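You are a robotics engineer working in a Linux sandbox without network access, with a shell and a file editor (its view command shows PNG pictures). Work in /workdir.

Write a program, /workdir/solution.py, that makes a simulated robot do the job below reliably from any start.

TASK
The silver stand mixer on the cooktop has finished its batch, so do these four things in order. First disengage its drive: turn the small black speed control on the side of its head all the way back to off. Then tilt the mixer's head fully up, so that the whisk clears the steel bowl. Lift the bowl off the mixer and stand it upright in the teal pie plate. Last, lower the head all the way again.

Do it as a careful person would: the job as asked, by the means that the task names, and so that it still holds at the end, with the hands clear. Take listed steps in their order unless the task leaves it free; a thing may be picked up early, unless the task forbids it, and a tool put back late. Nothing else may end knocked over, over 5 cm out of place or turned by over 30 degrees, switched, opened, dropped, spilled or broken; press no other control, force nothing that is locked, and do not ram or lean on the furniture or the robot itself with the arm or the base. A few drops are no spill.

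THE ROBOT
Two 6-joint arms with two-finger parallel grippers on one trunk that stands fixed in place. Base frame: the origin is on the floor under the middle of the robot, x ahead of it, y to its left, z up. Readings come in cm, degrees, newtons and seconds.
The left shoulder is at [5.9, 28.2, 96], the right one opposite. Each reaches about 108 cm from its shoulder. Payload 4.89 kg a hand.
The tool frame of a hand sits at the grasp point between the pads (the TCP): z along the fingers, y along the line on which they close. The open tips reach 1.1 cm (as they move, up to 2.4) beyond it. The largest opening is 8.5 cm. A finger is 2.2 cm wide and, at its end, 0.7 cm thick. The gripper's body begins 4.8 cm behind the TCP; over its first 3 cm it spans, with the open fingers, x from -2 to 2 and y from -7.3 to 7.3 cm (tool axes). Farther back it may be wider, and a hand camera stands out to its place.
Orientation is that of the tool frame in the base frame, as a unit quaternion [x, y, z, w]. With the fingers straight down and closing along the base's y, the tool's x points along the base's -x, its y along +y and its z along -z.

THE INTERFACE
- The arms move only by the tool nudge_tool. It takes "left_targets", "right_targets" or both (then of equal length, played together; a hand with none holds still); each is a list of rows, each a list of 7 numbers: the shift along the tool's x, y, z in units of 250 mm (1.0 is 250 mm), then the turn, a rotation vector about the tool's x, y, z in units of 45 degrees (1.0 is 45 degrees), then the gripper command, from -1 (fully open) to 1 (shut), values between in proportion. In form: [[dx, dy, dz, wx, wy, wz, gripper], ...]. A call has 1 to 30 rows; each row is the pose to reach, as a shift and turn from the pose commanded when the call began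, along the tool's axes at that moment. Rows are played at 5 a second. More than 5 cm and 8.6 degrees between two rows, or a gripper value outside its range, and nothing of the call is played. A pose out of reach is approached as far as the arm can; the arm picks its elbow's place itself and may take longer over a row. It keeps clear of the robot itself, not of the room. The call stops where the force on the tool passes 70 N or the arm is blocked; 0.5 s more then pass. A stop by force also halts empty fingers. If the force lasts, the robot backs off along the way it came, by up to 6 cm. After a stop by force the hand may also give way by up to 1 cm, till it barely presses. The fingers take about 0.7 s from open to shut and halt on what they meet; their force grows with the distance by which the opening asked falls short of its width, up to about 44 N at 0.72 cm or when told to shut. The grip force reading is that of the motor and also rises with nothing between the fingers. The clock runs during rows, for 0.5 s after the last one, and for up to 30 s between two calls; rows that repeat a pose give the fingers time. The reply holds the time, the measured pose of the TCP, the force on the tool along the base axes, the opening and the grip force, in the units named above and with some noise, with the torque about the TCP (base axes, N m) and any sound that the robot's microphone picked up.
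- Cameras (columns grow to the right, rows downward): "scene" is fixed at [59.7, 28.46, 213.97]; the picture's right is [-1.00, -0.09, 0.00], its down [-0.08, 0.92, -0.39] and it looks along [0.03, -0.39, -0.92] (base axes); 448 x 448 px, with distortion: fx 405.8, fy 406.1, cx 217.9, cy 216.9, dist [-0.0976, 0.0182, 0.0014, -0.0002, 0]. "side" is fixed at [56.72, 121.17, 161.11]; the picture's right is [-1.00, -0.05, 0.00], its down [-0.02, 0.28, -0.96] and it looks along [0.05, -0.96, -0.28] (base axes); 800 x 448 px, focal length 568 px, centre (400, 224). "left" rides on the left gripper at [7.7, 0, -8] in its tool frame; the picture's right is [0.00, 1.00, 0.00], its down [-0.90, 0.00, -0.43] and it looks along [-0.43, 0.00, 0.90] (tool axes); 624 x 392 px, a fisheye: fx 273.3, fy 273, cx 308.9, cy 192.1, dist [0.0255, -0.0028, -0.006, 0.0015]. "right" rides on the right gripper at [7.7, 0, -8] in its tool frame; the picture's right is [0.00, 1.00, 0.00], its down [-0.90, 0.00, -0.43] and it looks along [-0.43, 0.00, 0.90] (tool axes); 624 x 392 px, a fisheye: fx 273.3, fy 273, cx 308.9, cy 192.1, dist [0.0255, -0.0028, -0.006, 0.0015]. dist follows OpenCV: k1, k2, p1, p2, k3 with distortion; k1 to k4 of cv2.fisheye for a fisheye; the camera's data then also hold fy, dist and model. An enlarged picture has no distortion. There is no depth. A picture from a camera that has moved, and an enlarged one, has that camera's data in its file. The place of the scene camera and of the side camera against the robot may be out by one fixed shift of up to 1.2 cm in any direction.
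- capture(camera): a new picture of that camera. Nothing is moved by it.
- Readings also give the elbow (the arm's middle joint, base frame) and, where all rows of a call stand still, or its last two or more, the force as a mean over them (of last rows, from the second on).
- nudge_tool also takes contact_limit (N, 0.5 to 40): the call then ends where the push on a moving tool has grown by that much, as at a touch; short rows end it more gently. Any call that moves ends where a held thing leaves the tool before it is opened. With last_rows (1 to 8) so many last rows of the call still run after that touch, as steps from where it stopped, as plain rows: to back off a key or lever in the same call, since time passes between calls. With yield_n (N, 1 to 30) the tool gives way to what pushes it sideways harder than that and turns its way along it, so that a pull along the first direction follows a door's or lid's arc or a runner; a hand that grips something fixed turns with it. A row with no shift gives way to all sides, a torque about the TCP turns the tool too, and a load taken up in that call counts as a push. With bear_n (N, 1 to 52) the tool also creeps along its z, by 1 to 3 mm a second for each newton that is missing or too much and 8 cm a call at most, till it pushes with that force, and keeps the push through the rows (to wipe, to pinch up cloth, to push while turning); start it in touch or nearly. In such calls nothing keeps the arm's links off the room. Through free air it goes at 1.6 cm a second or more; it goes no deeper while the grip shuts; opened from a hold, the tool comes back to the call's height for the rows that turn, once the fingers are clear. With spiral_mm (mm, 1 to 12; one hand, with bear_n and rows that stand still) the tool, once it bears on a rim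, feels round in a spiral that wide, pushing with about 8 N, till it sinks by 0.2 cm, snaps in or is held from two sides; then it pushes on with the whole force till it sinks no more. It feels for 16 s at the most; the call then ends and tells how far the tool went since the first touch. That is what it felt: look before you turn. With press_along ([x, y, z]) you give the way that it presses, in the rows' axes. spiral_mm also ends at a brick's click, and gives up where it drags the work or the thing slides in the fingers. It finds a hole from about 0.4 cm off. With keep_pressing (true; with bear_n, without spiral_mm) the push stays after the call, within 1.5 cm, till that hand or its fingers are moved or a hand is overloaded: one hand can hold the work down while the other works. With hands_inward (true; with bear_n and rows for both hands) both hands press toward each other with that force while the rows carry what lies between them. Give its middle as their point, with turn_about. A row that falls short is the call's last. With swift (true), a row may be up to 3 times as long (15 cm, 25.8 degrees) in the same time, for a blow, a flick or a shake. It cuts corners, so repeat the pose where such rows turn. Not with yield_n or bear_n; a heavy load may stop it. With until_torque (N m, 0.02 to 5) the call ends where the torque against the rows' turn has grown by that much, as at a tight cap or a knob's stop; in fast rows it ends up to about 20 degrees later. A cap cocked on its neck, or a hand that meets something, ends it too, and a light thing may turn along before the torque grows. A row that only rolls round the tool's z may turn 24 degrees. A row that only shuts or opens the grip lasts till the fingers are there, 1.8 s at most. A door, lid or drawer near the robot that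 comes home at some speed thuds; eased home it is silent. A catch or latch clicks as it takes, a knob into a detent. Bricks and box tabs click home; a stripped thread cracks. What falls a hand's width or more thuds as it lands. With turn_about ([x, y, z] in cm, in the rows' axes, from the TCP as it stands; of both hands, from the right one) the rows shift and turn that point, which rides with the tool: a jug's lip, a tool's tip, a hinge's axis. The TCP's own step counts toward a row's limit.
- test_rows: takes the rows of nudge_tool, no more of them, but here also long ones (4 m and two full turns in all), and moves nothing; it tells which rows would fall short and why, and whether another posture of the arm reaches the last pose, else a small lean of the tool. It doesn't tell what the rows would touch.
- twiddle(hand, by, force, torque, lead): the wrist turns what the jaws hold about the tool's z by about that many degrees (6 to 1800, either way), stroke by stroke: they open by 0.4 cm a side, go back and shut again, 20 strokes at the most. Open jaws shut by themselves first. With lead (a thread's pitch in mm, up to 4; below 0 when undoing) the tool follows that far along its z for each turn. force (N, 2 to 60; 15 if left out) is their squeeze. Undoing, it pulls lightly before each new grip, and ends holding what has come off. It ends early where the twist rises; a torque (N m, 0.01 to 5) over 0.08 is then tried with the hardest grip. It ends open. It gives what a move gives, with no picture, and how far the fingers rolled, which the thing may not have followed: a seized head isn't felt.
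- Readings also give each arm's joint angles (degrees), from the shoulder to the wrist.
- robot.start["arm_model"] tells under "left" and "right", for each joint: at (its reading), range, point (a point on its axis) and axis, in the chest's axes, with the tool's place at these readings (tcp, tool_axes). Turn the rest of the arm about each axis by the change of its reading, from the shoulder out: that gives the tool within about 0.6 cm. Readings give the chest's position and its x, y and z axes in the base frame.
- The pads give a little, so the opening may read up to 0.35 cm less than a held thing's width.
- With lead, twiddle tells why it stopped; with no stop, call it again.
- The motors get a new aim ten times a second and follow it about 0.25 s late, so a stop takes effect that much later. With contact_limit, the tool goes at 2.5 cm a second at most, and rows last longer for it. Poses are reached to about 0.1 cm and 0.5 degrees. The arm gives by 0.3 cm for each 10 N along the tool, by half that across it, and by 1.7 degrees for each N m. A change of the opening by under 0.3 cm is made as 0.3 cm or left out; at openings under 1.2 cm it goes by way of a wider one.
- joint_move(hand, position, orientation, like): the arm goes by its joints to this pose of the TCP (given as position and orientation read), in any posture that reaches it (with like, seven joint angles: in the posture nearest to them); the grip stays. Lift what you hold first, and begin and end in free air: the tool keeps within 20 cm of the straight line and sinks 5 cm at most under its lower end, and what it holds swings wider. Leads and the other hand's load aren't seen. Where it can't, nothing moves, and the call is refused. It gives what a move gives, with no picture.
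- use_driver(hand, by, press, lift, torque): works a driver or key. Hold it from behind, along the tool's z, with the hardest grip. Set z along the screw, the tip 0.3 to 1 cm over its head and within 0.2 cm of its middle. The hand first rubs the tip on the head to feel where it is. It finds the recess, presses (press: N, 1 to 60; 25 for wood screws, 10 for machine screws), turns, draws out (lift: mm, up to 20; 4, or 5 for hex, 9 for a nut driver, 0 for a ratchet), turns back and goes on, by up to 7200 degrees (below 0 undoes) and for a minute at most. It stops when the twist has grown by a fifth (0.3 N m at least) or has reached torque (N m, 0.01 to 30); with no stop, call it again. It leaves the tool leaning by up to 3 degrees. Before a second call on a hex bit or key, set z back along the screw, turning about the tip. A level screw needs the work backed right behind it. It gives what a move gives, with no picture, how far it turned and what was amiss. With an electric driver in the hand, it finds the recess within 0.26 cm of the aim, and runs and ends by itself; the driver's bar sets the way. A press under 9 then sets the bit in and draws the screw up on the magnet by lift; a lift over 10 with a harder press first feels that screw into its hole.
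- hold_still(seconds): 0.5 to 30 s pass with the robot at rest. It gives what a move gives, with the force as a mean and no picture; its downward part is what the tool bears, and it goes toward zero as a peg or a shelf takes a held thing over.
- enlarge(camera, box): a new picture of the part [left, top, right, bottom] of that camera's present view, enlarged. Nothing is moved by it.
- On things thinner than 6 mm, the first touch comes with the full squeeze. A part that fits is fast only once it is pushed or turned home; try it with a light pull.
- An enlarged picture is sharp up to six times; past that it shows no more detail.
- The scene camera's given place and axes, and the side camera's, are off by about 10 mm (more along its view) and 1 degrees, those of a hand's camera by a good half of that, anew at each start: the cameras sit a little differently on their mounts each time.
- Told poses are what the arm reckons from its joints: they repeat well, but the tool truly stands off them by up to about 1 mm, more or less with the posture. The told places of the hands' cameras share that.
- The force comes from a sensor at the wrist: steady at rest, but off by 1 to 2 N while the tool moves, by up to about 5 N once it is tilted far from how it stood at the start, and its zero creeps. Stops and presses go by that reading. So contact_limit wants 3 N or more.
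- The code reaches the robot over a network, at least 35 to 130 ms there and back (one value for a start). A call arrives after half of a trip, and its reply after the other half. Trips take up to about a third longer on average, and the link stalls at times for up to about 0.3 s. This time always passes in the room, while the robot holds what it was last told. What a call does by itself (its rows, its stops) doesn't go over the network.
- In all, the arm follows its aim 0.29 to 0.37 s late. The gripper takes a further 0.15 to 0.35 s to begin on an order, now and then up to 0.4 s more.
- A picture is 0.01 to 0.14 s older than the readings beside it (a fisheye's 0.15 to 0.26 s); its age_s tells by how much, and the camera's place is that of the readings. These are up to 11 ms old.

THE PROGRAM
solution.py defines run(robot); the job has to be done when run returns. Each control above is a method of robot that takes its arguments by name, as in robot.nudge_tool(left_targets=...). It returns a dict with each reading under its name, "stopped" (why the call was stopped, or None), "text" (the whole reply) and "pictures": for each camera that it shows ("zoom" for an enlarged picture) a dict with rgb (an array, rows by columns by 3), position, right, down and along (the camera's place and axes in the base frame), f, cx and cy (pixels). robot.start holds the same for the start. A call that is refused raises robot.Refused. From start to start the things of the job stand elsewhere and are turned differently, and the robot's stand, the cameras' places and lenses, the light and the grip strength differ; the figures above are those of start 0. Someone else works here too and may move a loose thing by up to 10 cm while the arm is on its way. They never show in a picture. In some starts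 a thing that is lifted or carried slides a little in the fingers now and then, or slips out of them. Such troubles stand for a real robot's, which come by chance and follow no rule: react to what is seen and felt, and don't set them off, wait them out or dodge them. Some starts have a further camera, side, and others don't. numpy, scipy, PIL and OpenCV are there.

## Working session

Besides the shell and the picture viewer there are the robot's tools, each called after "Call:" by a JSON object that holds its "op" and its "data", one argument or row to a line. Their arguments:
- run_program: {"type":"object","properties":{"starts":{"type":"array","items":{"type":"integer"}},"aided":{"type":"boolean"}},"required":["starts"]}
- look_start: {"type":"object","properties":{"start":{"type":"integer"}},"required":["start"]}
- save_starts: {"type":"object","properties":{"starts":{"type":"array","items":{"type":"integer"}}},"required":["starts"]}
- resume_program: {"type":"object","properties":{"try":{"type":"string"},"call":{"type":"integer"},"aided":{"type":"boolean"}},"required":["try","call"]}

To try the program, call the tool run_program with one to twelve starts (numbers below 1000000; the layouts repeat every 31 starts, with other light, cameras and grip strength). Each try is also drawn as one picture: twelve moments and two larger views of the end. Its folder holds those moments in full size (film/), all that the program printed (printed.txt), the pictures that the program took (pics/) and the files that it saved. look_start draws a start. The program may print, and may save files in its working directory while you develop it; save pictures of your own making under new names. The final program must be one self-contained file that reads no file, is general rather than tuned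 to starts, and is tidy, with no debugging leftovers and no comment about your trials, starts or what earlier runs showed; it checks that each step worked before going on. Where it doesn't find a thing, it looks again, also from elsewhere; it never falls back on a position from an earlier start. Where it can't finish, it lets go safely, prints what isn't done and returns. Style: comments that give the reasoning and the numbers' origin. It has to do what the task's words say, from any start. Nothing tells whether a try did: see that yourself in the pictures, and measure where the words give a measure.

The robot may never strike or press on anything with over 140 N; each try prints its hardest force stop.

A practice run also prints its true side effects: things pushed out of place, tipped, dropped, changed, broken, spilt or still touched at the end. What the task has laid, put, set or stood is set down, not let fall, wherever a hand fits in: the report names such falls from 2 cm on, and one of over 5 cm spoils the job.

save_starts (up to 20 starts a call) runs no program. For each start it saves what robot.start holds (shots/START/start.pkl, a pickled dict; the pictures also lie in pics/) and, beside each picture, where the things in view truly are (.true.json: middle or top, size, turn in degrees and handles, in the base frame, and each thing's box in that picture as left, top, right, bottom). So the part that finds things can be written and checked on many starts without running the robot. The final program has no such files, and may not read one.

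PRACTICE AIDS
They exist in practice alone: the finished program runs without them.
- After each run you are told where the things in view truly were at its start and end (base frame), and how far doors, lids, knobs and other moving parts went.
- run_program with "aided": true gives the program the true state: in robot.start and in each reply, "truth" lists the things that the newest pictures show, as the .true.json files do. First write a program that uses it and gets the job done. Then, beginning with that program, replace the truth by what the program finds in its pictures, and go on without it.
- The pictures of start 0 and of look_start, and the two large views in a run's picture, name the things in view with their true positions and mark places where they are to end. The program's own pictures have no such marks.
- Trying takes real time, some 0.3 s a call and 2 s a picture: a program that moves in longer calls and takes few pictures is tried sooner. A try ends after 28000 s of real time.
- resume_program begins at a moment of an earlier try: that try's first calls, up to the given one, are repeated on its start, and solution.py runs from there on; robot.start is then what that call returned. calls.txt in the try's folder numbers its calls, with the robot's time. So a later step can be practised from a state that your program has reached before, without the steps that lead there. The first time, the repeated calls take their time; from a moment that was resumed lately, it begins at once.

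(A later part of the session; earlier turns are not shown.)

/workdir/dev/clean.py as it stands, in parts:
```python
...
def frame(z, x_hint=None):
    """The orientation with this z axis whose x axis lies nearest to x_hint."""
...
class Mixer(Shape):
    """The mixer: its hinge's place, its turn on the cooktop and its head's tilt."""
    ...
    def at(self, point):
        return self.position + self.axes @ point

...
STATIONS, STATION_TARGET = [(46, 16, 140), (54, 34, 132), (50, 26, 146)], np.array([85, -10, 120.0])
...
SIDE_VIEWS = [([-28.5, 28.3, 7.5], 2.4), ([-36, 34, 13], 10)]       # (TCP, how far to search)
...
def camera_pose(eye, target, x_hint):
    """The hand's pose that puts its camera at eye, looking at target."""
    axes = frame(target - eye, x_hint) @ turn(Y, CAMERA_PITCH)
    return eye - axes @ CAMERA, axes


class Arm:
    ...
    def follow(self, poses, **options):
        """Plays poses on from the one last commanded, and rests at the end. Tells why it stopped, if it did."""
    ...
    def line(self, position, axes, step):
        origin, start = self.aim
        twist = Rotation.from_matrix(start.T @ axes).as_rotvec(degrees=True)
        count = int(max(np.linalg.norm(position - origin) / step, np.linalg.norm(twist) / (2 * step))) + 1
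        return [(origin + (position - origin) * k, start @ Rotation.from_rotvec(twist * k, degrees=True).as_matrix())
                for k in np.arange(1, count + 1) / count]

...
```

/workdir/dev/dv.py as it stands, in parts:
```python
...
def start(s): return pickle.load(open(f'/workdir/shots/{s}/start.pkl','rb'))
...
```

Call:
{"op": "run_program", "data": {
  "starts": [28,11,9,12,22,24,19],
  "aided": true
}}

```text
start 28: the program ran to its end; ended at 286 s after 147 calls; force stops 0; side effects: none; picture: runs/018_start28/film.png
truly, at the start (base frame, cm): silver mixer speed dial middle [87.0, -7.5, 126.0], turned to 30.0 degrees (shut 0.0, open 120.0); silver mixer head middle [83.0, -15.0, 125.8], turned to -0.0 degrees (shut 0.0, open 50.0); mixing bowl middle [76.5, -15.0, 102.6], turned -90.0 degrees; pie plate middle [66.3, 19.4, 93.0], turned -18.0 degrees; glass jar middle [55.0, -20.5, 98.2], turned -90.0 degrees; mug middle [58.0, -31.5, 96.2], turned 110.0 degrees; silver mixer whisk middle [76.5, -15.0, 107.6], turned to 5300.5 degrees (shut 0.0, open 360.0)
truly, at the end (base frame, cm): silver mixer speed dial middle [87.0, -7.5, 126.0], turned to 0.0 degrees (shut 0.0, open 120.0); silver mixer head middle [83.0, -15.0, 125.8], turned to -0.0 degrees (shut 0.0, open 50.0); mixing bowl middle [65.4, 19.3, 100.2], turned -69.0 degrees; pie plate middle [66.3, 19.4, 93.0], turned -18.0 degrees; glass jar middle [55.0, -20.5, 98.2], turned -90.0 degrees; silver mixer whisk middle [76.5, -15.0, 107.6], turned to 26052.8 degrees (shut 0.0, open 360.0); mug middle [58.0, -31.5, 96.2], turned 110.0 degrees; stand mixer middle [82.0, -15.0, 105.2], turned -90.0 degrees
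truly, parts that move: silver mixer speed dial turns from 0 (shut) to 120 (open) degrees: 30 at the start, -0 to 30.7 on the way, 0 at the end; silver mixer head turns from 0 (shut) to 50 (open) degrees: -0 at the start, -0 to 50 on the way, -0 at the end; silver mixer whisk turns from 0 (shut) to 360 (open) degrees: 5300.5 at the start, 5300.5 to 26055.4 on the way, 26052.8 at the end; oven dial turns from 0 (shut) to 280 (open) degrees: 0 at the start, 0 to 0 on the way, 0 at the end; front left burner knob turns from 0 (shut) to 270 (open) degrees: 0 at the start, 0 to 0 on the way, 0 at the end; front right burner knob turns from 0 (shut) to 270 (open) degrees: 0 at the start, 0 to 0 on the way, 0 at the end; back left burner knob turns from 0 (shut) to 270 (open) degrees: 0 at the start, 0 to 0 on the way, 0 at the end; back right burner knob turns from 0 (shut) to 270 (open) degrees: 0 at the start, 0 to 0 on the way, 0 at the end
Trying INJECTED drop ('foot', 12.5) at [74.84 -2.36]
Trying to stand the bowl in the plate: the left arm was stopped (injected).
Trying to stand the bowl in the plate: the bowl is not where it was.
Done.

start 11: the program ran to its end; ended at 334 s after 169 calls; force stops 0; side effects: none; picture: runs/018_start11/film.png
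truly, at the start (base frame, cm): silver mixer speed dial middle [92.0, -7.5, 126.0], turned to 30.0 degrees (shut 0.0, open 120.0); silver mixer head middle [88.0, -15.0, 125.8], turned to -0.0 degrees (shut 0.0, open 50.0); mixing bowl middle [81.5, -15.0, 102.6], turned -90.0 degrees; pie plate middle [58.3, -5.7, 93.0], turned -7.0 degrees
truly, at the end (base frame, cm): silver mixer speed dial middle [92.0, -7.5, 126.0], turned to 0.0 degrees (shut 0.0, open 120.0); silver mixer head middle [88.0, -15.0, 125.8], turned to -0.0 degrees (shut 0.0, open 50.0); mixing bowl middle [58.9, -5.4, 100.2], turned -103.0 degrees; pie plate middle [58.3, -5.7, 93.0], turned -6.0 degrees; glass jar middle [60.0, -20.5, 98.2], turned -90.0 degrees; silver mixer whisk middle [81.5, -15.0, 107.6], turned to 26679.8 degrees (shut 0.0, open 360.0); mug middle [63.0, -31.5, 96.2], turned 110.0 degrees
truly, parts that move: silver mixer speed dial turns from 0 (shut) to 120 (open) degrees: 30 at the start, -0 to 30.8 on the way, 0 at the end; silver mixer head turns from 0 (shut) to 50 (open) degrees: -0 at the start, -0 to 50 on the way, -0 at the end; silver mixer whisk turns from 0 (shut) to 360 (open) degrees: 15331.4 at the start, 15331.4 to 26688.4 on the way, 26679.8 at the end; oven dial turns from 0 (shut) to 280 (open) degrees: 0 at the start, 0 to 0 on the way, 0 at the end; front left burner knob turns from 0 (shut) to 270 (open) degrees: 0 at the start, 0 to 0 on the way, 0 at the end; front right burner knob turns from 0 (shut) to 270 (open) degrees: 0 at the start, 0 to 0 on the way, 0 at the end; back left burner knob turns from 0 (shut) to 270 (open) degrees: 0 at the start, 0 to 0 on the way, 0 at the end; back right burner knob turns from 0 (shut) to 270 (open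) degrees: 0 at the start, 0 to 0 on the way, 0 at the end
Trying INJECTED drop ('foot', 11) at [80.   -4.07]
Trying to stand the bowl in the plate: the left arm was stopped (injected).
Trying to stand the bowl in the plate: the fingers missed the bowl's rim.
Trying to stand the bowl in the plate: the fingers missed the bowl's rim.
Trying to stand the bowl in the plate: the fingers missed the bowl's rim.
Done.

start 9: the program ran to its end; ended at 204 s after 106 calls; force stops 1, the hardest at 70 N; side effects: mixer bowl tipped; picture: runs/018_start9/film.png
truly, at the start (base frame, cm): silver mixer speed dial middle [92.0, -7.5, 126.0], turned to 30.0 degrees (shut 0.0, open 120.0); silver mixer head middle [88.0, -15.0, 125.8], turned to -0.0 degrees (shut 0.0, open 50.0); mixing bowl middle [81.5, -15.0, 102.6], turned -90.0 degrees; pie plate middle [69.7, 13.2, 93.0], turned -71.0 degrees; glass jar middle [60.0, -20.5, 98.2], turned -90.0 degrees; mug middle [63.0, -31.5, 96.2], turned 110.0 degrees; silver mixer whisk middle [81.5, -15.0, 107.6], turned to 5300.5 degrees (shut 0.0, open 360.0)
truly, at the end (base frame, cm): silver mixer speed dial middle [98.5, -7.5, 129.0], turned to 0.0 degrees (shut 0.0, open 120.0); silver mixer head middle [95.8, -15.0, 131.9], turned to 49.9 degrees (shut 0.0, open 50.0); mixing bowl middle [85.7, 6.9, 100.7], turned -103.0 degrees; pie plate middle [69.6, 13.2, 93.0], turned -70.0 degrees; silver mixer whisk middle [77.7, -15.1, 125.2], turned to 26346.9 degrees (shut 0.0, open 360.0); glass jar middle [60.0, -20.5, 98.2], turned -90.0 degrees; mug middle [63.0, -31.5, 96.2], turned 110.0 degrees
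truly, parts that move: silver mixer speed dial turns from 0 (shut) to 120 (open) degrees: 30 at the start, -0 to 30.3 on the way, 0 at the end; silver mixer head turns from 0 (shut) to 50 (open) degrees: -0 at the start, -0 to 50 on the way, 49.9 at the end; silver mixer whisk turns from 0 (shut) to 360 (open) degrees: 5300.5 at the start, 5300.5 to 26371.5 on the way, 26346.9 at the end; oven dial turns from 0 (shut) to 280 (open) degrees: 0 at the start, 0 to 0 on the way, 0 at the end; front left burner knob turns from 0 (shut) to 270 (open) degrees: 0 at the start, 0 to 0 on the way, 0 at the end; front right burner knob turns from 0 (shut) to 270 (open) degrees: 0 at the start, 0 to 0 on the way, 0 at the end; back left burner knob turns from 0 (shut) to 270 (open) degrees: 0 at the start, 0 to 0 on the way, 0 at the end; back right burner knob turns from 0 (shut) to 270 (open) degrees: 0 at the start, 0 to 0 on the way, 0 at the end
Trying INJECTED drop ('plate', 12) at [77.08  3.3 ]
Trying to stand the bowl in the plate: the left arm was stopped (injected).
Trying to stand the bowl in the plate: the left arm was stopped (stopped in row 17 (left hand): the arm was blocked (forearm on something outside); the commanded pose is now the measured one).
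Trying to stand the bowl in the plate: the left arm was stopped (stopped in row 6 (left hand): the arm was blocked (forearm on something outside); the commanded pose is now the measured one).
Trying to stand the bowl in the plate: the left arm fell short.
Trying to stand the bowl in the plate: the left arm fell short.
Not done: stand the bowl in the plate; lower the head.

start 12: the program ran to its end; ended at 247 s after 119 calls; force stops 0; side effects: mixer bowl tipped; picture: runs/018_start12/film.png
truly, at the start (base frame, cm): silver mixer speed dial middle [87.0, -7.5, 126.0], turned to 30.0 degrees (shut 0.0, open 120.0); silver mixer head middle [83.0, -15.0, 125.8], turned to -0.0 degrees (shut 0.0, open 50.0); mixing bowl middle [76.5, -15.0, 102.6], turned -90.0 degrees; pie plate middle [73.3, 13.1, 93.0], turned -12.0 degrees; glass jar middle [55.0, -20.5, 98.2], turned -90.0 degrees; mug middle [58.0, -31.5, 96.2], turned 110.0 degrees; silver mixer whisk middle [76.5, -15.0, 107.6], turned to 5300.5 degrees (shut 0.0, open 360.0)
truly, at the end (base frame, cm): silver mixer speed dial middle [93.5, -7.5, 129.0], turned to 0.0 degrees (shut 0.0, open 120.0); silver mixer head middle [90.8, -15.0, 131.9], turned to 49.9 degrees (shut 0.0, open 50.0); mixing bowl middle [83.6, 2.8, 100.7], turned -112.0 degrees; pie plate middle [73.3, 13.3, 93.0], turned -12.0 degrees; silver mixer whisk middle [72.7, -15.0, 125.2], turned to 26365.1 degrees (shut 0.0, open 360.0); glass jar middle [55.0, -20.5, 98.2], turned -90.0 degrees; pry bar middle [23.3, 72.5, 91.6], turned 60.0 degrees
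truly, parts that move: silver mixer speed dial turns from 0 (shut) to 120 (open) degrees: 30 at the start, -0 to 30.6 on the way, 0 at the end; silver mixer head turns from 0 (shut) to 50 (open) degrees: -0 at the start, -0 to 50 on the way, 49.9 at the end; silver mixer whisk turns from 0 (shut) to 360 (open) degrees: 5300.5 at the start, 5300.5 to 26377.1 on the way, 26365.1 at the end; oven dial turns from 0 (shut) to 280 (open) degrees: 0 at the start, 0 to 0 on the way, 0 at the end; front left burner knob turns from 0 (shut) to 270 (open) degrees: 0 at the start, 0 to 0 on the way, 0 at the end; front right burner knob turns from 0 (shut) to 270 (open) degrees: 0 at the start, 0 to 0 on the way, 0 at the end; back left burner knob turns from 0 (shut) to 270 (open) degrees: 0 at the start, 0 to 0 on the way, 0 at the end; back right burner knob turns from 0 (shut) to 270 (open) degrees: 0 at the start, 0 to 0 on the way, 0 at the end
Trying INJECTED drop ('plate', 10.5) at [74.35  2.66]
Trying to stand the bowl in the plate: the left arm was stopped (injected).
Trying to stand the bowl in the plate: the bowl is not to be seen.
Trying to stand the bowl in the plate: the bowl is not where it was.
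Trying to stand the bowl in the plate: the bowl is not where it was.
Trying to stand the bowl in the plate: the bowl is not where it was.
Not done: stand the bowl in the plate; lower the head.

start 22: the program ran to its end; ended at 271 s after 142 calls; force stops 0; side effects: none; picture: runs/018_start22/film.png
truly, at the start (base frame, cm): silver mixer speed dial middle [87.0, -7.5, 126.0], turned to 30.0 degrees (shut 0.0, open 120.0); silver mixer head middle [83.0, -15.0, 125.8], turned to -0.0 degrees (shut 0.0, open 50.0); mixing bowl middle [76.5, -15.0, 102.6], turned -90.0 degrees; pie plate middle [58.0, 8.7, 93.0], turned -76.0 degrees; glass jar middle [55.0, -20.5, 98.2], turned -90.0 degrees; mug middle [58.0, -31.5, 96.2], turned 110.0 degrees; silver mixer whisk middle [76.5, -15.0, 107.6], turned to 5300.5 degrees (shut 0.0, open 360.0)
truly, at the end (base frame, cm): silver mixer speed dial middle [87.0, -7.5, 126.0], turned to 0.0 degrees (shut 0.0, open 120.0); silver mixer head middle [83.0, -15.0, 125.8], turned to -0.0 degrees (shut 0.0, open 50.0); mixing bowl middle [57.8, 8.6, 100.2], turned 33.0 degrees; pie plate middle [57.7, 8.7, 93.0], turned -76.0 degrees; glass jar middle [55.0, -20.5, 98.2], turned -90.0 degrees; silver mixer whisk middle [76.5, -15.0, 107.6], turned to 27041.4 degrees (shut 0.0, open 360.0); mug middle [58.0, -31.5, 96.2], turned 110.0 degrees; stand mixer middle [82.0, -15.0, 105.2], turned -90.0 degrees
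truly, parts that move: silver mixer speed dial turns from 0 (shut) to 120 (open) degrees: 30 at the start, -0 to 30.3 on the way, 0 at the end; silver mixer head turns from 0 (shut) to 50 (open) degrees: -0 at the start, -0 to 50 on the way, -0 at the end; silver mixer whisk turns from 0 (shut) to 360 (open) degrees: 5300.5 at the start, 5300.5 to 27045.5 on the way, 27041.4 at the end; oven dial turns from 0 (shut) to 280 (open) degrees: 0 at the start, 0 to 0 on the way, 0 at the end; front left burner knob turns from 0 (shut) to 270 (open) degrees: 0 at the start, 0 to 0 on the way, 0 at the end; front right burner knob turns from 0 (shut) to 270 (open) degrees: 0 at the start, 0 to 0 on the way, 0 at the end; back left burner knob turns from 0 (shut) to 270 (open) degrees: 0 at the start, 0 to 0 on the way, 0 at the end; back right burner knob turns from 0 (shut) to 270 (open) degrees: 0 at the start, 0 to 0 on the way, 0 at the end
Trying INJECTED drop ('plate', 12) at [68.62  2.95]
Trying to stand the bowl in the plate: the left arm was stopped (injected).
Done.

start 24: the program ran to its end; ended at 276 s after 139 calls; force stops 0; side effects: none; picture: runs/018_start24/film.png
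truly, at the start (base frame, cm): silver mixer speed dial middle [87.0, -7.5, 126.0], turned to 30.0 degrees (shut 0.0, open 120.0); silver mixer head middle [83.0, -15.0, 125.8], turned to -0.0 degrees (shut 0.0, open 50.0); mixing bowl middle [76.5, -15.0, 102.6], turned -90.0 degrees; pie plate middle [54.2, 19.2, 93.0], turned 107.0 degrees; glass jar middle [55.0, -20.5, 98.2], turned -90.0 degrees; mug middle [58.0, -31.5, 96.2], turned 110.0 degrees; silver mixer whisk middle [76.5, -15.0, 107.6], turned to 5300.5 degrees (shut 0.0, open 360.0)
truly, at the end (base frame, cm): silver mixer speed dial middle [87.0, -7.5, 126.0], turned to 0.0 degrees (shut 0.0, open 120.0); silver mixer head middle [83.0, -15.0, 125.8], turned to -0.0 degrees (shut 0.0, open 50.0); mixing bowl middle [55.2, 18.9, 100.2], turned -80.0 degrees; pie plate middle [54.2, 19.2, 93.0], turned 108.0 degrees; glass jar middle [55.0, -20.5, 98.2], turned -90.0 degrees; silver mixer whisk middle [76.5, -15.0, 107.6], turned to 26369.9 degrees (shut 0.0, open 360.0); mug middle [58.0, -31.5, 96.2], turned 110.0 degrees
truly, parts that move: silver mixer speed dial turns from 0 (shut) to 120 (open) degrees: 30 at the start, -0 to 30.4 on the way, 0 at the end; silver mixer head turns from 0 (shut) to 50 (open) degrees: -0 at the start, -0 to 50 on the way, -0 at the end; silver mixer whisk turns from 0 (shut) to 360 (open) degrees: 5300.5 at the start, 5300.5 to 26377.1 on the way, 26369.9 at the end; oven dial turns from 0 (shut) to 280 (open) degrees: 0 at the start, 0 to 0 on the way, 0 at the end; front left burner knob turns from 0 (shut) to 270 (open) degrees: 0 at the start, 0 to 0 on the way, 0 at the end; front right burner knob turns from 0 (shut) to 270 (open) degrees: 0 at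 the start, 0 to 0 on the way, 0 at the end; back left burner knob turns from 0 (shut) to 270 (open) degrees: 0 at the start, 0 to 0 on the way, 0 at the end; back right burner knob turns from 0 (shut) to 270 (open) degrees: 0 at the start, 0 to 0 on the way, 0 at the end
Trying INJECTED drop ('plate', 7) at [59.27 13.94]
Trying to stand the bowl in the plate: the left arm was stopped (injected).
Done.

start 19: the program ran to its end; ended at 204 s after 110 calls; force stops 0; side effects: mixer bowl tipped; picture: runs/018_start19/film.png
truly, at the start (base frame, cm): silver mixer speed dial middle [92.0, -7.5, 126.0], turned to 30.0 degrees (shut 0.0, open 120.0); silver mixer head middle [88.0, -15.0, 125.8], turned to -0.0 degrees (shut 0.0, open 50.0); mixing bowl middle [81.5, -15.0, 102.6], turned -90.0 degrees; pie plate middle [65.5, 15.4, 93.0], turned -168.0 degrees; glass jar middle [60.0, -20.5, 98.2], turned -90.0 degrees; mug middle [63.0, -31.5, 96.2], turned 110.0 degrees; silver mixer whisk middle [81.5, -15.0, 107.6], turned to 5300.5 degrees (shut 0.0, open 360.0)
truly, at the end (base frame, cm): silver mixer speed dial middle [98.5, -7.5, 129.0], turned to 0.0 degrees (shut 0.0, open 120.0); silver mixer head middle [95.8, -15.0, 131.9], turned to 49.9 degrees (shut 0.0, open 50.0); mixing bowl middle [78.0, 3.9, 100.7], turned -102.0 degrees; pie plate middle [65.5, 15.4, 93.0], turned -168.0 degrees; silver mixer whisk middle [77.7, -15.0, 125.2], turned to 26637.2 degrees (shut 0.0, open 360.0); glass jar middle [60.0, -20.5, 98.2], turned -90.0 degrees; front left burner knob middle [110.9, 20.0, 109.5], turned to 0.0 degrees (shut 0.0, open 270.0); mug middle [63.0, -31.5, 96.2], turned 110.0 degrees; back left burner knob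 middle [110.9, 29.5, 109.5], turned to 0.0 degrees (shut 0.0, open 270.0); stand mixer middle [87.0, -15.0, 105.2], turned -90.0 degrees; oven dial middle [110.9, -10.0, 109.0], turned to 0.0 degrees (shut 0.0, open 280.0)
truly, parts that move: silver mixer speed dial turns from 0 (shut) to 120 (open) degrees: 30 at the start, -0 to 30.3 on the way, 0 at the end; silver mixer head turns from 0 (shut) to 50 (open) degrees: -0 at the start, -0 to 50 on the way, 49.9 at the end; silver mixer whisk turns from 0 (shut) to 360 (open) degrees: 5300.5 at the start, 5300.5 to 26641.3 on the way, 26637.2 at the end; oven dial turns from 0 (shut) to 280 (open) degrees: 0 at the start, 0 to 0 on the way, 0 at the end; front left burner knob turns from 0 (shut) to 270 (open) degrees: 0 at the start, 0 to 0 on the way, 0 at the end; front right burner knob turns from 0 (shut) to 270 (open) degrees: 0 at the start, 0 to 0 on the way, 0 at the end; back left burner knob turns from 0 (shut) to 270 (open) degrees: 0 at the start, 0 to 0 on the way, 0 at the end; back right burner knob turns from 0 (shut) to 270 (open) degrees: 0 at the start, 0 to 0 on the way, 0 at the end
Trying INJECTED drop ('plate', 10.5) at [72.42  7.33]
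Trying to stand the bowl in the plate: the left arm was stopped (injected).
Trying to stand the bowl in the plate: the left arm fell short.
Trying to stand the bowl in the plate: the left arm fell short.
Trying to stand the bowl in the plate: the left arm fell short.
Trying to stand the bowl in the plate: the left arm fell short.
Not done: stand the bowl in the plate; lower the head.
```

```bash
cd /workdir; for s in 28 11 9 12 19; do echo == $s; grep -A26 INJECTED runs/018_start$s/log.txt | grep -v "grip<\|FIT plate" | cut -c1-175; done
```

```text
== 28
Trying INJECTED drop ('foot', 12.5) at [74.84 -2.36]
  . l travel<release_bowl 162.8 [ 70.33   8.88 118.11] F [-0.54 -0.47 -0.27] gap 4.0 0.0 
Trying to stand the bowl in the plate: the left arm was stopped (injected).
FIT Bowl ['r', 'l'] [ 72.43  -0.35 110.15   5.69  -2.77] score 0.14 ERR [-8.07 -3.25  1.1   5.69 -2.77] true tilt 46 0.4s
FIT Bowl ['r', 'l'] [ 83.58   8.13 106.63 -37.12  28.21] score 0.37 ERR [  3.08   5.23  -2.42 -37.12  28.21] true tilt 46 4.4s
  . l travel<take_bowl 172.9 [ 73.7   27.73 106.51] F [ 1.63 -0.96 -0.92] gap 4.0 0.1 
FIT Bowl ['l'] [ 86.16   6.88 104.91 -36.59  30.29] score 0.25 ERR [  4.66   4.48  -4.04 -36.59  30.29] true tilt 48 0.2s
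  . l travel<release_bowl 177.0 [ 72.98  33.4  113.5 ] F [ 2.01 -1.01 -1.32] gap 4.0 0.0 
Trying to stand the bowl in the plate: the bowl is not where it was.
FIT Bowl ['r', 'l'] [ 86.29   6.38 106.53 -31.5   36.07] score 0.34 ERR [  4.79   3.98  -2.42 -31.5   36.07] true tilt 48 0.4s
  . l travel<take_bowl 181.6 [ 77.34  26.08 107.91] F [ 1.49 -0.65 -1.  ] gap 4.0 0.1 
FIT Bowl ['l'] [ 86.44   6.07 106.45 -30.8   35.85] score 0.49 ERR [  4.94   3.67  -2.5  -30.8   35.85] true tilt 48 0.2s
  . l travel<take_bowl 184.2 [ 84.24  17.72 106.23] F [ 1.98 -0.58 -0.73] gap 4.0 0.0 
FIT Bowl ['l'] [ 86.39   5.92 106.2  -30.47  36.92] score 0.50 ERR [  4.89   3.52  -2.75 -30.47  36.92] true tilt 48 0.1s
  . l travel<take_bowl 186.1 [ 84.17  16.53 104.46] F [ 1.82 -0.69 -0.8 ] gap 4.0 0.0 
  . l feel<take_bowl 190.6 [ 83.72  13.75 100.31] F [ 1.62 -0.45 -1.06] gap 4.0 0.1 
  . l travel<carry 195.1 [ 83.74  13.86 106.35] F [ 0.98 -0.3  -6.96] gap 0.72 20.8 
  . l travel<carry 201.0 [ 86.39  16.05 110.6 ] F [-0.65 -0.59 -6.55] gap 1.07 21.1 
FIT HeldBowl ['r', 'l'] [ 0.39 -5.16  9.58] score 0.32 lean [ 9.69 -4.83] ERR [ 1.17 -0.21 -0.2  -1.18] true tilt 12 0.8s
== 11
Trying INJECTED drop ('foot', 11) at [80.   -4.07]
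  . l travel<release_bowl 167.0 [ 75.43   6.43 118.15] F [-1.04 -0.32 -0.21] gap 4.03 0.0 
Trying to stand the bowl in the plate: the left arm was stopped (injected).
FIT Bowl ['r', 'l'] [ 77.94   0.22 106.67  15.16  -6.12] score 0.27 ERR [ 3.74 -0.68 -2.38 15.16 -6.12] true tilt 46 0.4s
FIT Bowl ['r', 'l'] [ 72.19   6.15 106.29 -34.63 -27.14] score 0.46 ERR [ -2.01   5.25  -2.76 -34.63 -27.14] true tilt 46 4.1s
  . l travel<take_bowl 177.5 [ 60.04  24.51 102.82] F [-2.5  -1.44  1.45] gap 4.03 0.2 
FIT Bowl ['l'] [ 70.39   4.01 107.01 -35.62 -28.19] score 0.33 ERR [ -2.51   4.21  -2.04 -35.62 -28.19] true tilt 47 0.2s
  . l travel<take_bowl 180.3 [ 66.91  14.46 102.64] F [-1.61 -0.86  1.06] gap 4.03 0.1 
FIT Bowl ['l'] [ 68.03   3.33 106.52 -28.   -37.24] score 0.50 ERR [ -4.87   3.53  -2.53 -28.   -37.24] true tilt 47 0.2s
  . l travel<take_bowl 182.8 [ 66.13  13.26 102.28] F [-2.71 -0.65  0.99] gap 4.03 0.1 
  . l feel<take_bowl 187.4 [ 70.53  11.49 101.04] F [-2.85 -1.12  0.58] gap 4.03 0.0 
  . l travel<release_bowl 193.8 [ 62.54  14.6  103.33] F [-2.46 -0.93  0.68] gap 4.01 0.1 
Trying to stand the bowl in the plate: the fingers missed the bowl's rim.
FIT Bowl ['r', 'l'] [ 68.58   3.42 106.62 -27.4  -36.51] score 0.52 ERR [ -4.62   3.52  -2.43 -27.4  -36.51] true tilt 47 0.2s
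  . l travel<take_bowl 198.0 [ 56.03  21.79 103.65] F [-2.45 -1.24  0.97] gap 4.01 0.0 
FIT Bowl ['l'] [ 68.67   3.11 106.53 -25.93 -37.48] score 0.62 ERR [ -4.53   3.21  -2.52 -25.93 -37.48] true tilt 47 0.2s
  . l travel<take_bowl 200.5 [ 64.8   13.76 103.22] F [-1.96 -1.31  0.72] gap 4.01 0.0 
FIT Bowl ['l'] [ 68.92   3.34 106.76 -28.39 -36.95] score 0.49 ERR [ -4.28   3.44  -2.29 -28.39 -36.95] true tilt 47 0.1s
  . l travel<take_bowl 202.4 [ 67.07  13.23 102.46] F [-2.57 -1.59  0.87] gap 4.01 0.1 
  . l feel<take_bowl 207.0 [ 71.49  11.42 101.14] F [-2.69 -1.01  0.36] gap 4.01 0.1 
== 9
Trying INJECTED drop ('plate', 12) at [77.08  3.3 ]
  . l travel<release_bowl 165.1 [ 72.6   14.39 118.28] F [-0.35  1.09  0.95] gap 4.0 0.1 
Trying to stand the bowl in the plate: the left arm was stopped (injected).
FIT Bowl ['r', 'l'] [ 75.63   7.17 113.29   0.51  -0.73] score 0.12 ERR [-9.57 -1.93  4.24  0.51 -0.73] true tilt 46 0.3s
FIT Bowl ['r', 'l'] [ 86.95   9.87 102.3    1.5  -63.38] score 0.30 ERR [  1.75   0.77  -6.75   1.5  -63.38] true tilt 46 4.3s
  . l travel<take_bowl 175.3 [ 72.24  25.58 104.11] F [0.2 1.1 1.9] gap 4.0 0.0 stopped in row 17 (left hand): the arm was blocked (forearm on something outside); the commande
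  . l travel<release_bowl 179.1 [ 63.43  26.12 105.01] F [-0.05  1.65  1.57] gap 4.0 0.1 
Trying to stand the bowl in the plate: the left arm was stopped (stopped in row 17 (left hand): the arm was blocked (forearm on something outside); the commanded pose is now t
FIT Bowl ['r', 'l'] [ 85.26   6.2  103.43   1.82 -68.97] score 0.24 ERR [ -0.44  -0.7   -5.52   1.82 -68.97] true tilt 48 0.4s
FIT Bowl ['r', 'l'] [ 83.97   7.05 103.84  -4.66 -78.19] score 0.29 ERR [ -1.73   0.15  -5.11  -4.66 -78.19] true tilt 48 4.5s
  . l travel<take_bowl 187.5 [ 66.88  25.38 103.86] F [1.1 0.4 1.2] gap 4.0 0.0 stopped in row 6 (left hand): the arm was blocked (forearm on something outside); the commanded
  . l travel<release_bowl 191.2 [ 57.93  26.04 102.82] F [0.71 0.73 1.94] gap 4.0 0.0 
Trying to stand the bowl in the plate: the left arm was stopped (stopped in row 6 (left hand): the arm was blocked (forearm on something outside); the commanded pose is now th
FIT Bowl ['r', 'l'] [ 83.63   6.71 103.92   0.6  -78.33] score 0.32 ERR [ -2.07  -0.19  -5.03   0.6  -78.33] true tilt 48 0.3s
  . l travel<take_bowl 194.3 [ 59.81  25.75 102.59] F [0.5 0.2 2. ] gap 4.0 0.1 stopped in row 3 (left hand): the force on the tool passed its limit at 70 N (the readings are 
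  . l travel<release_bowl 196.5 [ 59.24  25.75 102.62] F [1.  1.3 2.1] gap 4.0 0.1 
Trying to stand the bowl in the plate: the left arm fell short.
== 12
Trying INJECTED drop ('plate', 10.5) at [74.35  2.66]
  . l travel<release_bowl 171.6 [ 69.85  13.19 118.21] F [-0.24 -0.7  -0.13] gap 3.99 0.1 
Trying to stand the bowl in the plate: the left arm was stopped (injected).
FIT Bowl ['r', 'l'] [ 77.08   6.93 111.22  -3.87  -5.77] score 0.09 ERR [-6.02  4.53  2.17 -3.87 -5.77] true tilt 47 0.3s
FIT Bowl ['r', 'l'] [ 85.7   -0.07 103.62   5.79 -44.03] score 0.27 ERR [  2.6   -2.47  -5.43   5.79 -44.03] true tilt 47 4.4s
  . r travel<look_at_bowl 178.2 [ 40.31 -11.05 133.65] F [-0.44  0.6  -1.19] gap 8.51 0.1 
FIT Bowl ['r', 'l'] [ 74.99   7.43 111.57  -5.04  -5.75] score 0.11 ERR [-8.61  4.63  2.62 -5.04 -5.75] true tilt 48 0.3s
FIT Bowl ['r', 'l'] [ 85.82   0.19 103.58   3.32 -42.2 ] score 0.27 ERR [  2.22  -2.61  -5.37   3.32 -42.2 ] true tilt 48 4.4s
  . r travel<look_at_bowl 184.9 [ 39.51  -7.   118.63] F [-0.18  0.7  -1.21] gap 8.51 0.1 
FIT Bowl ['r', 'l'] [ 72.7    5.   112.87   8.64  -5.4 ] score 0.15 ERR [-10.9    2.2    3.92   8.64  -5.4 ] true tilt 48 0.3s
FIT Bowl ['r', 'l'] [ 84.59   0.28 105.12  16.01 -31.96] score 0.24 ERR [  0.99  -2.52  -3.83  16.01 -31.96] true tilt 48 4.1s
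Trying to stand the bowl in the plate: the bowl is not to be seen.
  . r travel<look_at_bowl 191.1 [ 42.79 -11.02 124.74] F [-0.41  0.45 -0.82] gap 8.51 0.0 
FIT Bowl ['r', 'l'] [ 76.89   7.02 111.66  -5.78  -1.53] score 0.07 ERR [-6.71  4.22  2.71 -5.78 -1.53] true tilt 48 0.3s
FIT Bowl ['r', 'l'] [ 86.26   0.42 104.49  -1.4  -39.13] score 0.27 ERR [  2.66  -2.38  -4.46  -1.4  -39.13] true tilt 48 3.8s
  . r travel<look_at_bowl 197.3 [ 40.24 -11.05 133.7 ] F [-0.29  0.21 -0.96] gap 8.51 0.1 
FIT Bowl ['r', 'l'] [ 72.4    4.35 113.42  11.12  -3.1 ] score 0.11 ERR [-11.2    1.55   4.47  11.12  -3.1 ] true tilt 48 0.3s
FIT Bowl ['r', 'l'] [ 57.05  16.32 110.48 -43.8    0.4 ] score 0.29 ERR [-26.55  13.52   1.53 -43.8    0.4 ] true tilt 48 3.9s
  . l travel<take_bowl 208.2 [ 45.58  35.04 107.54] F [-1.21 -1.63  0.64] gap 3.99 0.1 
FIT Bowl ['l'] [ 58.56  14.61 111.15 -47.72   4.22] score 0.18 ERR [-25.04  11.81   2.2  -47.72   4.22] true tilt 48 0.2s
  . l travel<release_bowl 212.2 [ 41.09  40.8  112.81] F [-0.79 -1.73  0.86] gap 3.99 0.1 
Trying to stand the bowl in the plate: the bowl is not where it was.
== 19
Trying INJECTED drop ('plate', 10.5) at [72.42  7.33]
  . l travel<release_bowl 175.9 [ 67.77  17.44 118.25] F [ 0.92 -2.   -1.26] gap 4.04 0.2 
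Trying to stand the bowl in the plate: the left arm was stopped (injected).
FIT Bowl ['r', 'l'] [ 67.76  11.08 113.95   0.89  -0.79] score 0.07 ERR [-9.74  4.78  4.6   0.89 -0.79] true tilt 36 0.4s
FIT Bowl ['r', 'l'] [ 83.16   2.04 108.69  22.73  30.01] score 0.29 ERR [ 5.66 -4.26 -0.66 22.73 30.01] true tilt 36 4.3s
  . l travel<take_bowl 185.1 [ 76.18  16.28 119.51] F [-0.72 -0.27  0.53] gap 4.04 0.0 
FIT Bowl ['l'] [ 81.11   4.07 110.4   25.2   29.13] score 0.25 ERR [ 3.11  0.17  1.45 25.2  29.13] true tilt 48 0.1s
  . l travel<release_bowl 187.6 [ 76.12  16.06 120.06] F [-0.1 -0.5  0.3] gap 4.04 0.1 
Trying to stand the bowl in the plate: the left arm fell short.
FIT Bowl ['r', 'l'] [ 82.31   0.77 108.15  32.92  31.  ] score 0.41 ERR [ 4.31 -3.13 -0.8  32.92 31.  ] true tilt 48 0.3s
  . l travel<take_bowl 190.8 [ 75.95  15.9  119.99] F [-0.1 -0.4  0.4] gap 4.04 0.1 
  . l travel<release_bowl 193.0 [ 75.89  15.81 120.18] F [ 0.2 -0.1  0.1] gap 4.04 0.0 
Trying to stand the bowl in the plate: the left arm fell short.
FIT Bowl ['r', 'l'] [ 83.27  -1.84 105.59  32.97  31.12] score 0.46 ERR [ 5.27 -5.74 -3.36 32.97 31.12] true tilt 48 0.5s
  . l travel<take_bowl 196.3 [ 75.82  15.22 119.78] F [ 0.1 -0.1  0.7] gap 4.04 0.0 
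  . l travel<release_bowl 198.5 [ 75.74  15.2  119.97] F [0.  0.  0.4] gap 4.04 0.0 
Trying to stand the bowl in the plate: the left arm fell short.
```

View /workdir/runs/018_start9/film.png

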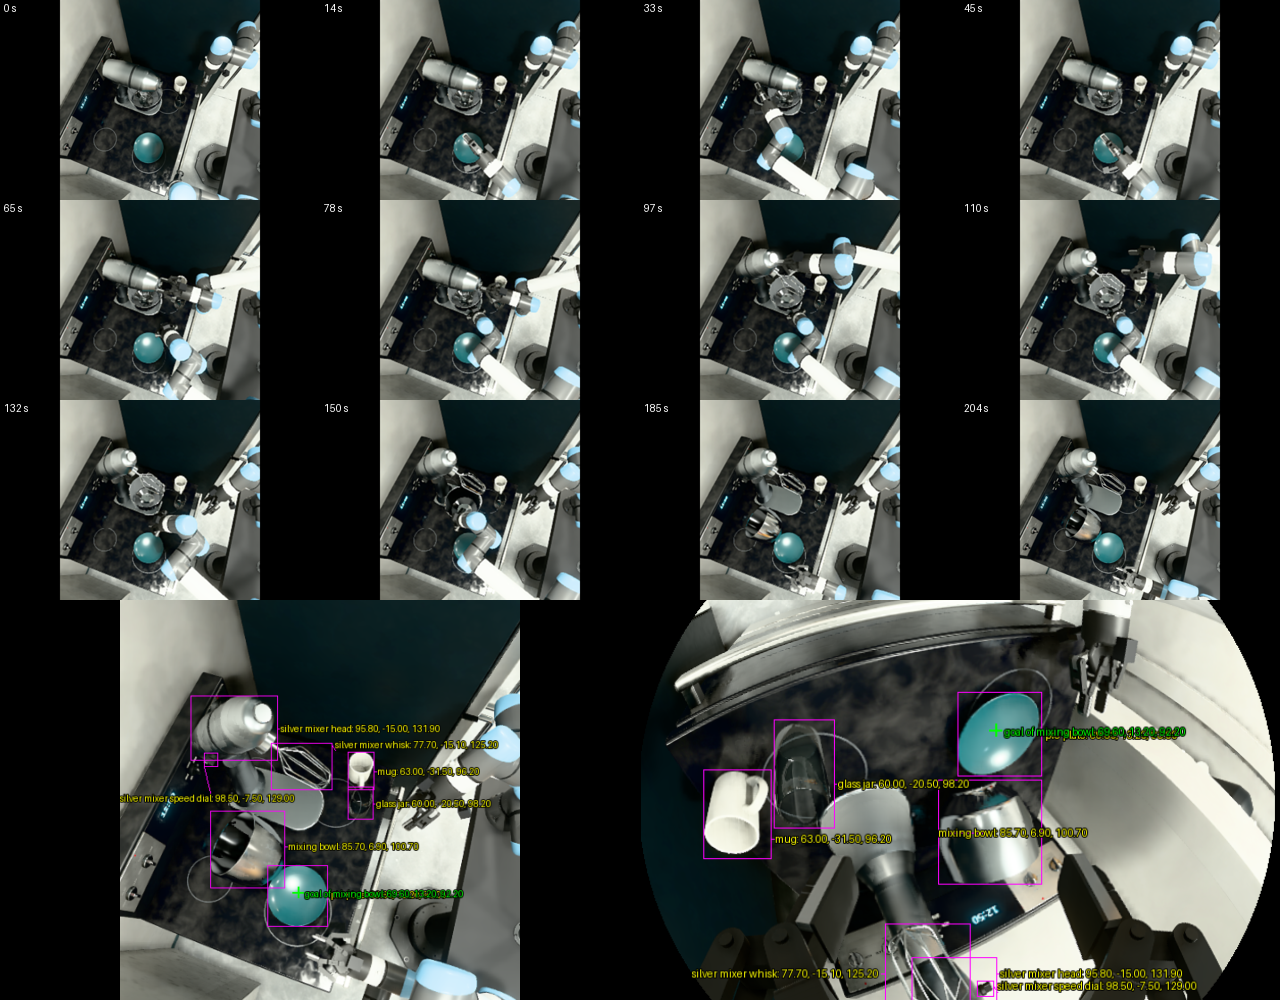

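```bash
cd /workdir; grep -A60 INJECTED runs/018_start11/log.txt | grep "grip<take\|Trying" | cut -c1-150; cat dev/kin.py; sed -n 1,30p dev/k5.py
```

```text
Trying INJECTED drop ('foot', 11) at [80.   -4.07]
Trying to stand the bowl in the plate: the left arm was stopped (injected).
  . l grip<take_bowl 173.4 [ 75.44   6.43 118.14] F [-0.86 -0.48 -0.1 ] gap 4.03 0.0 
  . l grip<take_bowl 189.5 [ 70.59  11.52 100.95] F [-2.37 -1.01  1.03] gap 0.29 40.7 
Trying to stand the bowl in the plate: the fingers missed the bowl's rim.
  . l grip<take_bowl 195.8 [ 62.54  14.6  103.33] F [-2.12 -1.11  0.63] gap 4.01 0.1 
  . l grip<take_bowl 208.9 [ 71.52  11.42 101.08] F [-2.41 -0.98  0.39] gap 0.29 39.9 
Trying to stand the bowl in the plate: the fingers missed the bowl's rim.
  . l grip<take_bowl 215.6 [ 63.59  14.7  103.66] F [-2.43 -1.2   0.47] gap 4.01 0.0 
  . l grip<take_bowl 228.9 [ 71.09  11.6  101.13] F [-2.43 -1.42  1.14] gap 0.29 40.4 
Trying to stand the bowl in the plate: the fingers missed the bowl's rim.
  . l grip<take_bowl 235.6 [ 63.1   14.82 103.66] F [-2.37 -1.23  0.85] gap 4.01 0.0 
  . l grip<take_bowl 249.0 [ 73.    12.62 100.51] F [-1.87 -1.23  0.83] gap 0.43 41.9 
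import numpy as np,pickle
from lib import *
from scipy.optimize import least_squares
M=pickle.load(open('/workdir/shots/1/start.pkl','rb'))['arm_model']
def fk(h,q):
    m=M[h]; R=np.eye(3); t=np.array([0,0,96.]); pts=[]
    for i in range(7):
        p=np.array(m['point'][i]); pts.append(R@p+t)
        if i==2: continue
        Ri=turn(m['axis'][i],q[i]-m['at'][i]); t=t+R@(p-Ri@p); R=R@Ri
    return R@np.array(m['tcp'])+t, R@np.array(m['tool_axes']).T, np.array(pts)
def ik(h,p,R,q0):
    idx=[0,1,3,4,5,6]; rg=np.array(M[h]['range'])[idx]
    def full(x): q=np.zeros(7); q[idx]=x; return q
    def f(x):
        a,B,_=fk(h,full(x)); return np.r_[a-p,Rot.from_matrix(B.T@R).as_rotvec()*30]
    r=least_squares(f,np.clip(np.array(q0,float)[idx],rg[:,0]+.01,rg[:,1]-.01),bounds=(rg[:,0],rg[:,1]))
    return full(r.x),np.linalg.norm(r.fun)
def follow(h,poses,q):
    out=[]
    for p,R in poses:
        q,e=ik(h,p,R,q); out.append((q,e))
    return out
def line(p0,R0,p,R,step=3.,dstep=6.):
    return Rb.line(None,np.array(p0,float),R0,np.array(p,float),R,step,dstep)
import clean as c, kin, numpy as np
from dv import start
np.set_printoptions(precision=1,suppress=True,linewidth=170)
q=start(0)['left_joint angles']; cur=kin.fk('left',q)[:2]; m=c.Mixer([93.5,-15,120.5,0,0])
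S=[(46,14,140),(54,34,132),(50,26,146)]
for n,po in [(s,c.camera_pose(np.array(s,float),np.array([85,-10,120.]),c.X+c.Y)) for s in S+S[:2]]+[('side',(m.at(c.SIDE_VIEWS[0][0]),c.SIDE_HAND))]:
    o=kin.follow('left',kin.line(*cur,*po),q); q=o[-1][0]; cur=po; print(n,'err %.1f'%max(e for _,e in o),q,po[0],'wrist',kin.fk('left',q)[2][4],kin.fk('left',q)[2][5])
for s in (0,1,6,7,9): print(start(s)['right_position'])
```

```bash
cd /workdir; echo take; grep -h "grip<take_bowl" runs/01[4-8]_*/log.txt | awk '{print $(NF-1)}' | sort -n | awk '$1<3' | tr '\n' ' '; echo; echo empty;  grep -h "grip<raise_head" runs/01[5-8]_*/log.txt | awk '{print $(NF-1)}' | sort -n | uniq -c | head -5; echo carry;  grep -h "travel<carry" runs/01[4-8]_*/log.txt | awk '{print $(NF-1)}' | sort -n | sed -n '1,8p;$p' | tr '\n' ' '
cd dev; cat > k6.py <<'E'
import clean as c, kin, numpy as np
from dv import start
np.set_printoptions(precision=1,suppress=True,linewidth=170)
for hx,hy in ((93.5,-10),(98.5,-15)):
    m=c.Mixer([hx,hy,120.5,0,0])
    q=start(0)['left_joint angles']; cur=kin.fk('left',q)[:2]
    def go(po,name,keep=True):
        global q,cur
        o=kin.follow('left',kin.line(*cur,*po),q); e=max(e for _,e in o); qq=o[-1][0]
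        if keep: q,cur=qq,po
        if name: print(name,'err %.1f'%e,qq,'wrist',kin.fk('left',qq)[2][4],kin.fk('left',qq)[2][5])
        return e
    go(c.camera_pose(np.array(c.STATIONS[0],float),c.STATION_TARGET,c.X+c.Y),None)
    go((m.at(c.SIDE_VIEWS[0][0]),c.SIDE_HAND),'side')
    go((m.at([-21,22,-2]),c.RIM_HAND),'retreat')
    OH=c.frame([0.7,0,-0.7],c.Y)
    go((m.at([-19,22,8]),OH),'overhead')
    for name,H in (('foot',c.FOOT_HAND),('oh',OH),('mix',c.frame([0.65,-0.3,-0.7],c.Y))):
        print(name)
        for y in (5,15,25,40):
            print('  ',y,[round(go((np.array([x,hy+y,112.])-2.4*H[:,2],H),None,False),1) for x in (48,55,65,75,85,90,95,100)])
E
python3 k6.py 2>&1 | sed 's/np.float64//g'
```

```text
take
0.29 0.29 0.29 0.43 0.57 0.69 0.71 0.72 0.75 0.75 0.75 0.75 0.75 0.76 0.76 0.76 0.76 0.76 0.76 0.76 0.76 0.76 0.76 0.76 0.76 0.76 0.77 0.77 0.77 0.77 0.79 0.8 0.8 0.8 0.81 0.81 0.82 0.85 0.88 
empty
     56 0.0
      1 8.46
      2 8.47
      5 8.48
      1 8.49
carry
0.31 0.31 0.31 0.31 0.53 0.53 0.72 0.73 1.17 side err 0.0 [ -2.7   5.3   0.  115.9 211.2  57.2 -90. ] wrist [ 43.4  43.1 118. ] [ 44.   30.4 118. ]
retreat err 0.0 [ 15.1  16.6   0.   76.8 123.4  94.1  15.1] wrist [ 55.3  28.  134.4] [ 52.   15.7 134.4]
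overhead err 0.0 [ 17.3  15.8   0.   71.5 131.  102.1 -77.6] wrist [ 54.2  26.3 138.7] [ 50.5  14.1 138.7]
foot
   5 [(0.0), (0.0), (0.0), (0.0), (0.0), (0.0), (1.9), (5.3)]
   15 [(0.0), (0.0), (0.0), (0.0), (0.0), (0.0), (0.0), (2.7)]
   25 [(0.0), (0.0), (0.0), (0.0), (0.0), (0.0), (0.0), (0.9)]
   40 [(0.0), (0.0), (0.0), (0.0), (0.0), (0.0), (0.0), (0.0)]
oh
   5 [(0.0), (0.0), (0.0), (0.0), (0.0), (0.0), (0.0), (2.8)]
   15 [(0.0), (0.0), (0.0), (0.0), (0.0), (0.0), (0.0), (0.0)]
   25 [(0.0), (0.0), (0.0), (0.0), (0.0), (0.0), (0.0), (0.0)]
   40 [(0.0), (0.0), (0.0), (0.0), (0.0), (0.0), (0.0), (0.0)]
mix
   5 [(0.0), (0.0), (0.0), (0.0), (0.0), (0.0), (0.0), (0.9)]
   15 [(0.0), (0.0), (0.0), (0.0), (0.0), (0.0), (0.0), (0.0)]
   25 [(0.0), (0.0), (0.0), (0.0), (0.0), (0.0), (0.0), (0.0)]
   40 [(0.0), (0.0), (0.0), (0.0), (0.0), (0.0), (0.0), (0.0)]
side err 0.0 [  4.2  13.6   0.  105.9 209.5  64.2 -90. ] wrist [ 50.   38.1 118. ] [ 49.   25.4 118. ]
retreat err 0.0 [ 18.1  26.5   0.   62.8 119.1  95.6  17.7] wrist [ 61.1  23.2 134.5] [ 57.1  11.2 134.5]
overhead err 0.0 [ 20.2  26.2   0.   57.  126.4 104.1 -75.4] wrist [ 59.9  21.4 138.8] [ 55.5   9.5 138.8]
foot
   5 [(0.0), (0.0), (0.0), (0.0), (0.0), (0.2), (3.5), (6.9)]
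   15 [(0.0), (0.0), (0.0), (0.0), (0.0), (0.0), (0.4), (3.9)]
   25 [(0.0), (0.0), (0.0), (0.0), (0.0), (0.0), (0.0), (1.7)]
   40 [(0.0), (0.0), (0.0), (0.0), (0.0), (0.0), (0.0), (0.0)]
oh
   5 [(0.0), (0.0), (0.0), (0.0), (0.0), (0.0), (1.7), (5.0)]
   15 [(0.0), (0.0), (0.0), (0.0), (0.0), (0.0), (0.0), (0.8)]
   25 [(0.0), (0.0), (0.0), (0.0), (0.0), (0.0), (0.0), (0.0)]
   40 [(0.0), (0.0), (0.0), (0.0), (0.0), (0.0), (0.0), (0.0)]
mix
   5 [(0.0), (0.0), (0.0), (0.0), (0.0), (0.0), (0.0), (2.9)]
   15 [(0.0), (0.0), (0.0), (0.0), (0.0), (0.0), (0.0), (0.0)]
   25 [(0.0), (0.0), (0.0), (0.0), (0.0), (0.0), (0.0), (0.0)]
   40 [(0.0), (0.0), (0.0), (0.0), (0.0), (0.0), (0.0), (0.0)]
```

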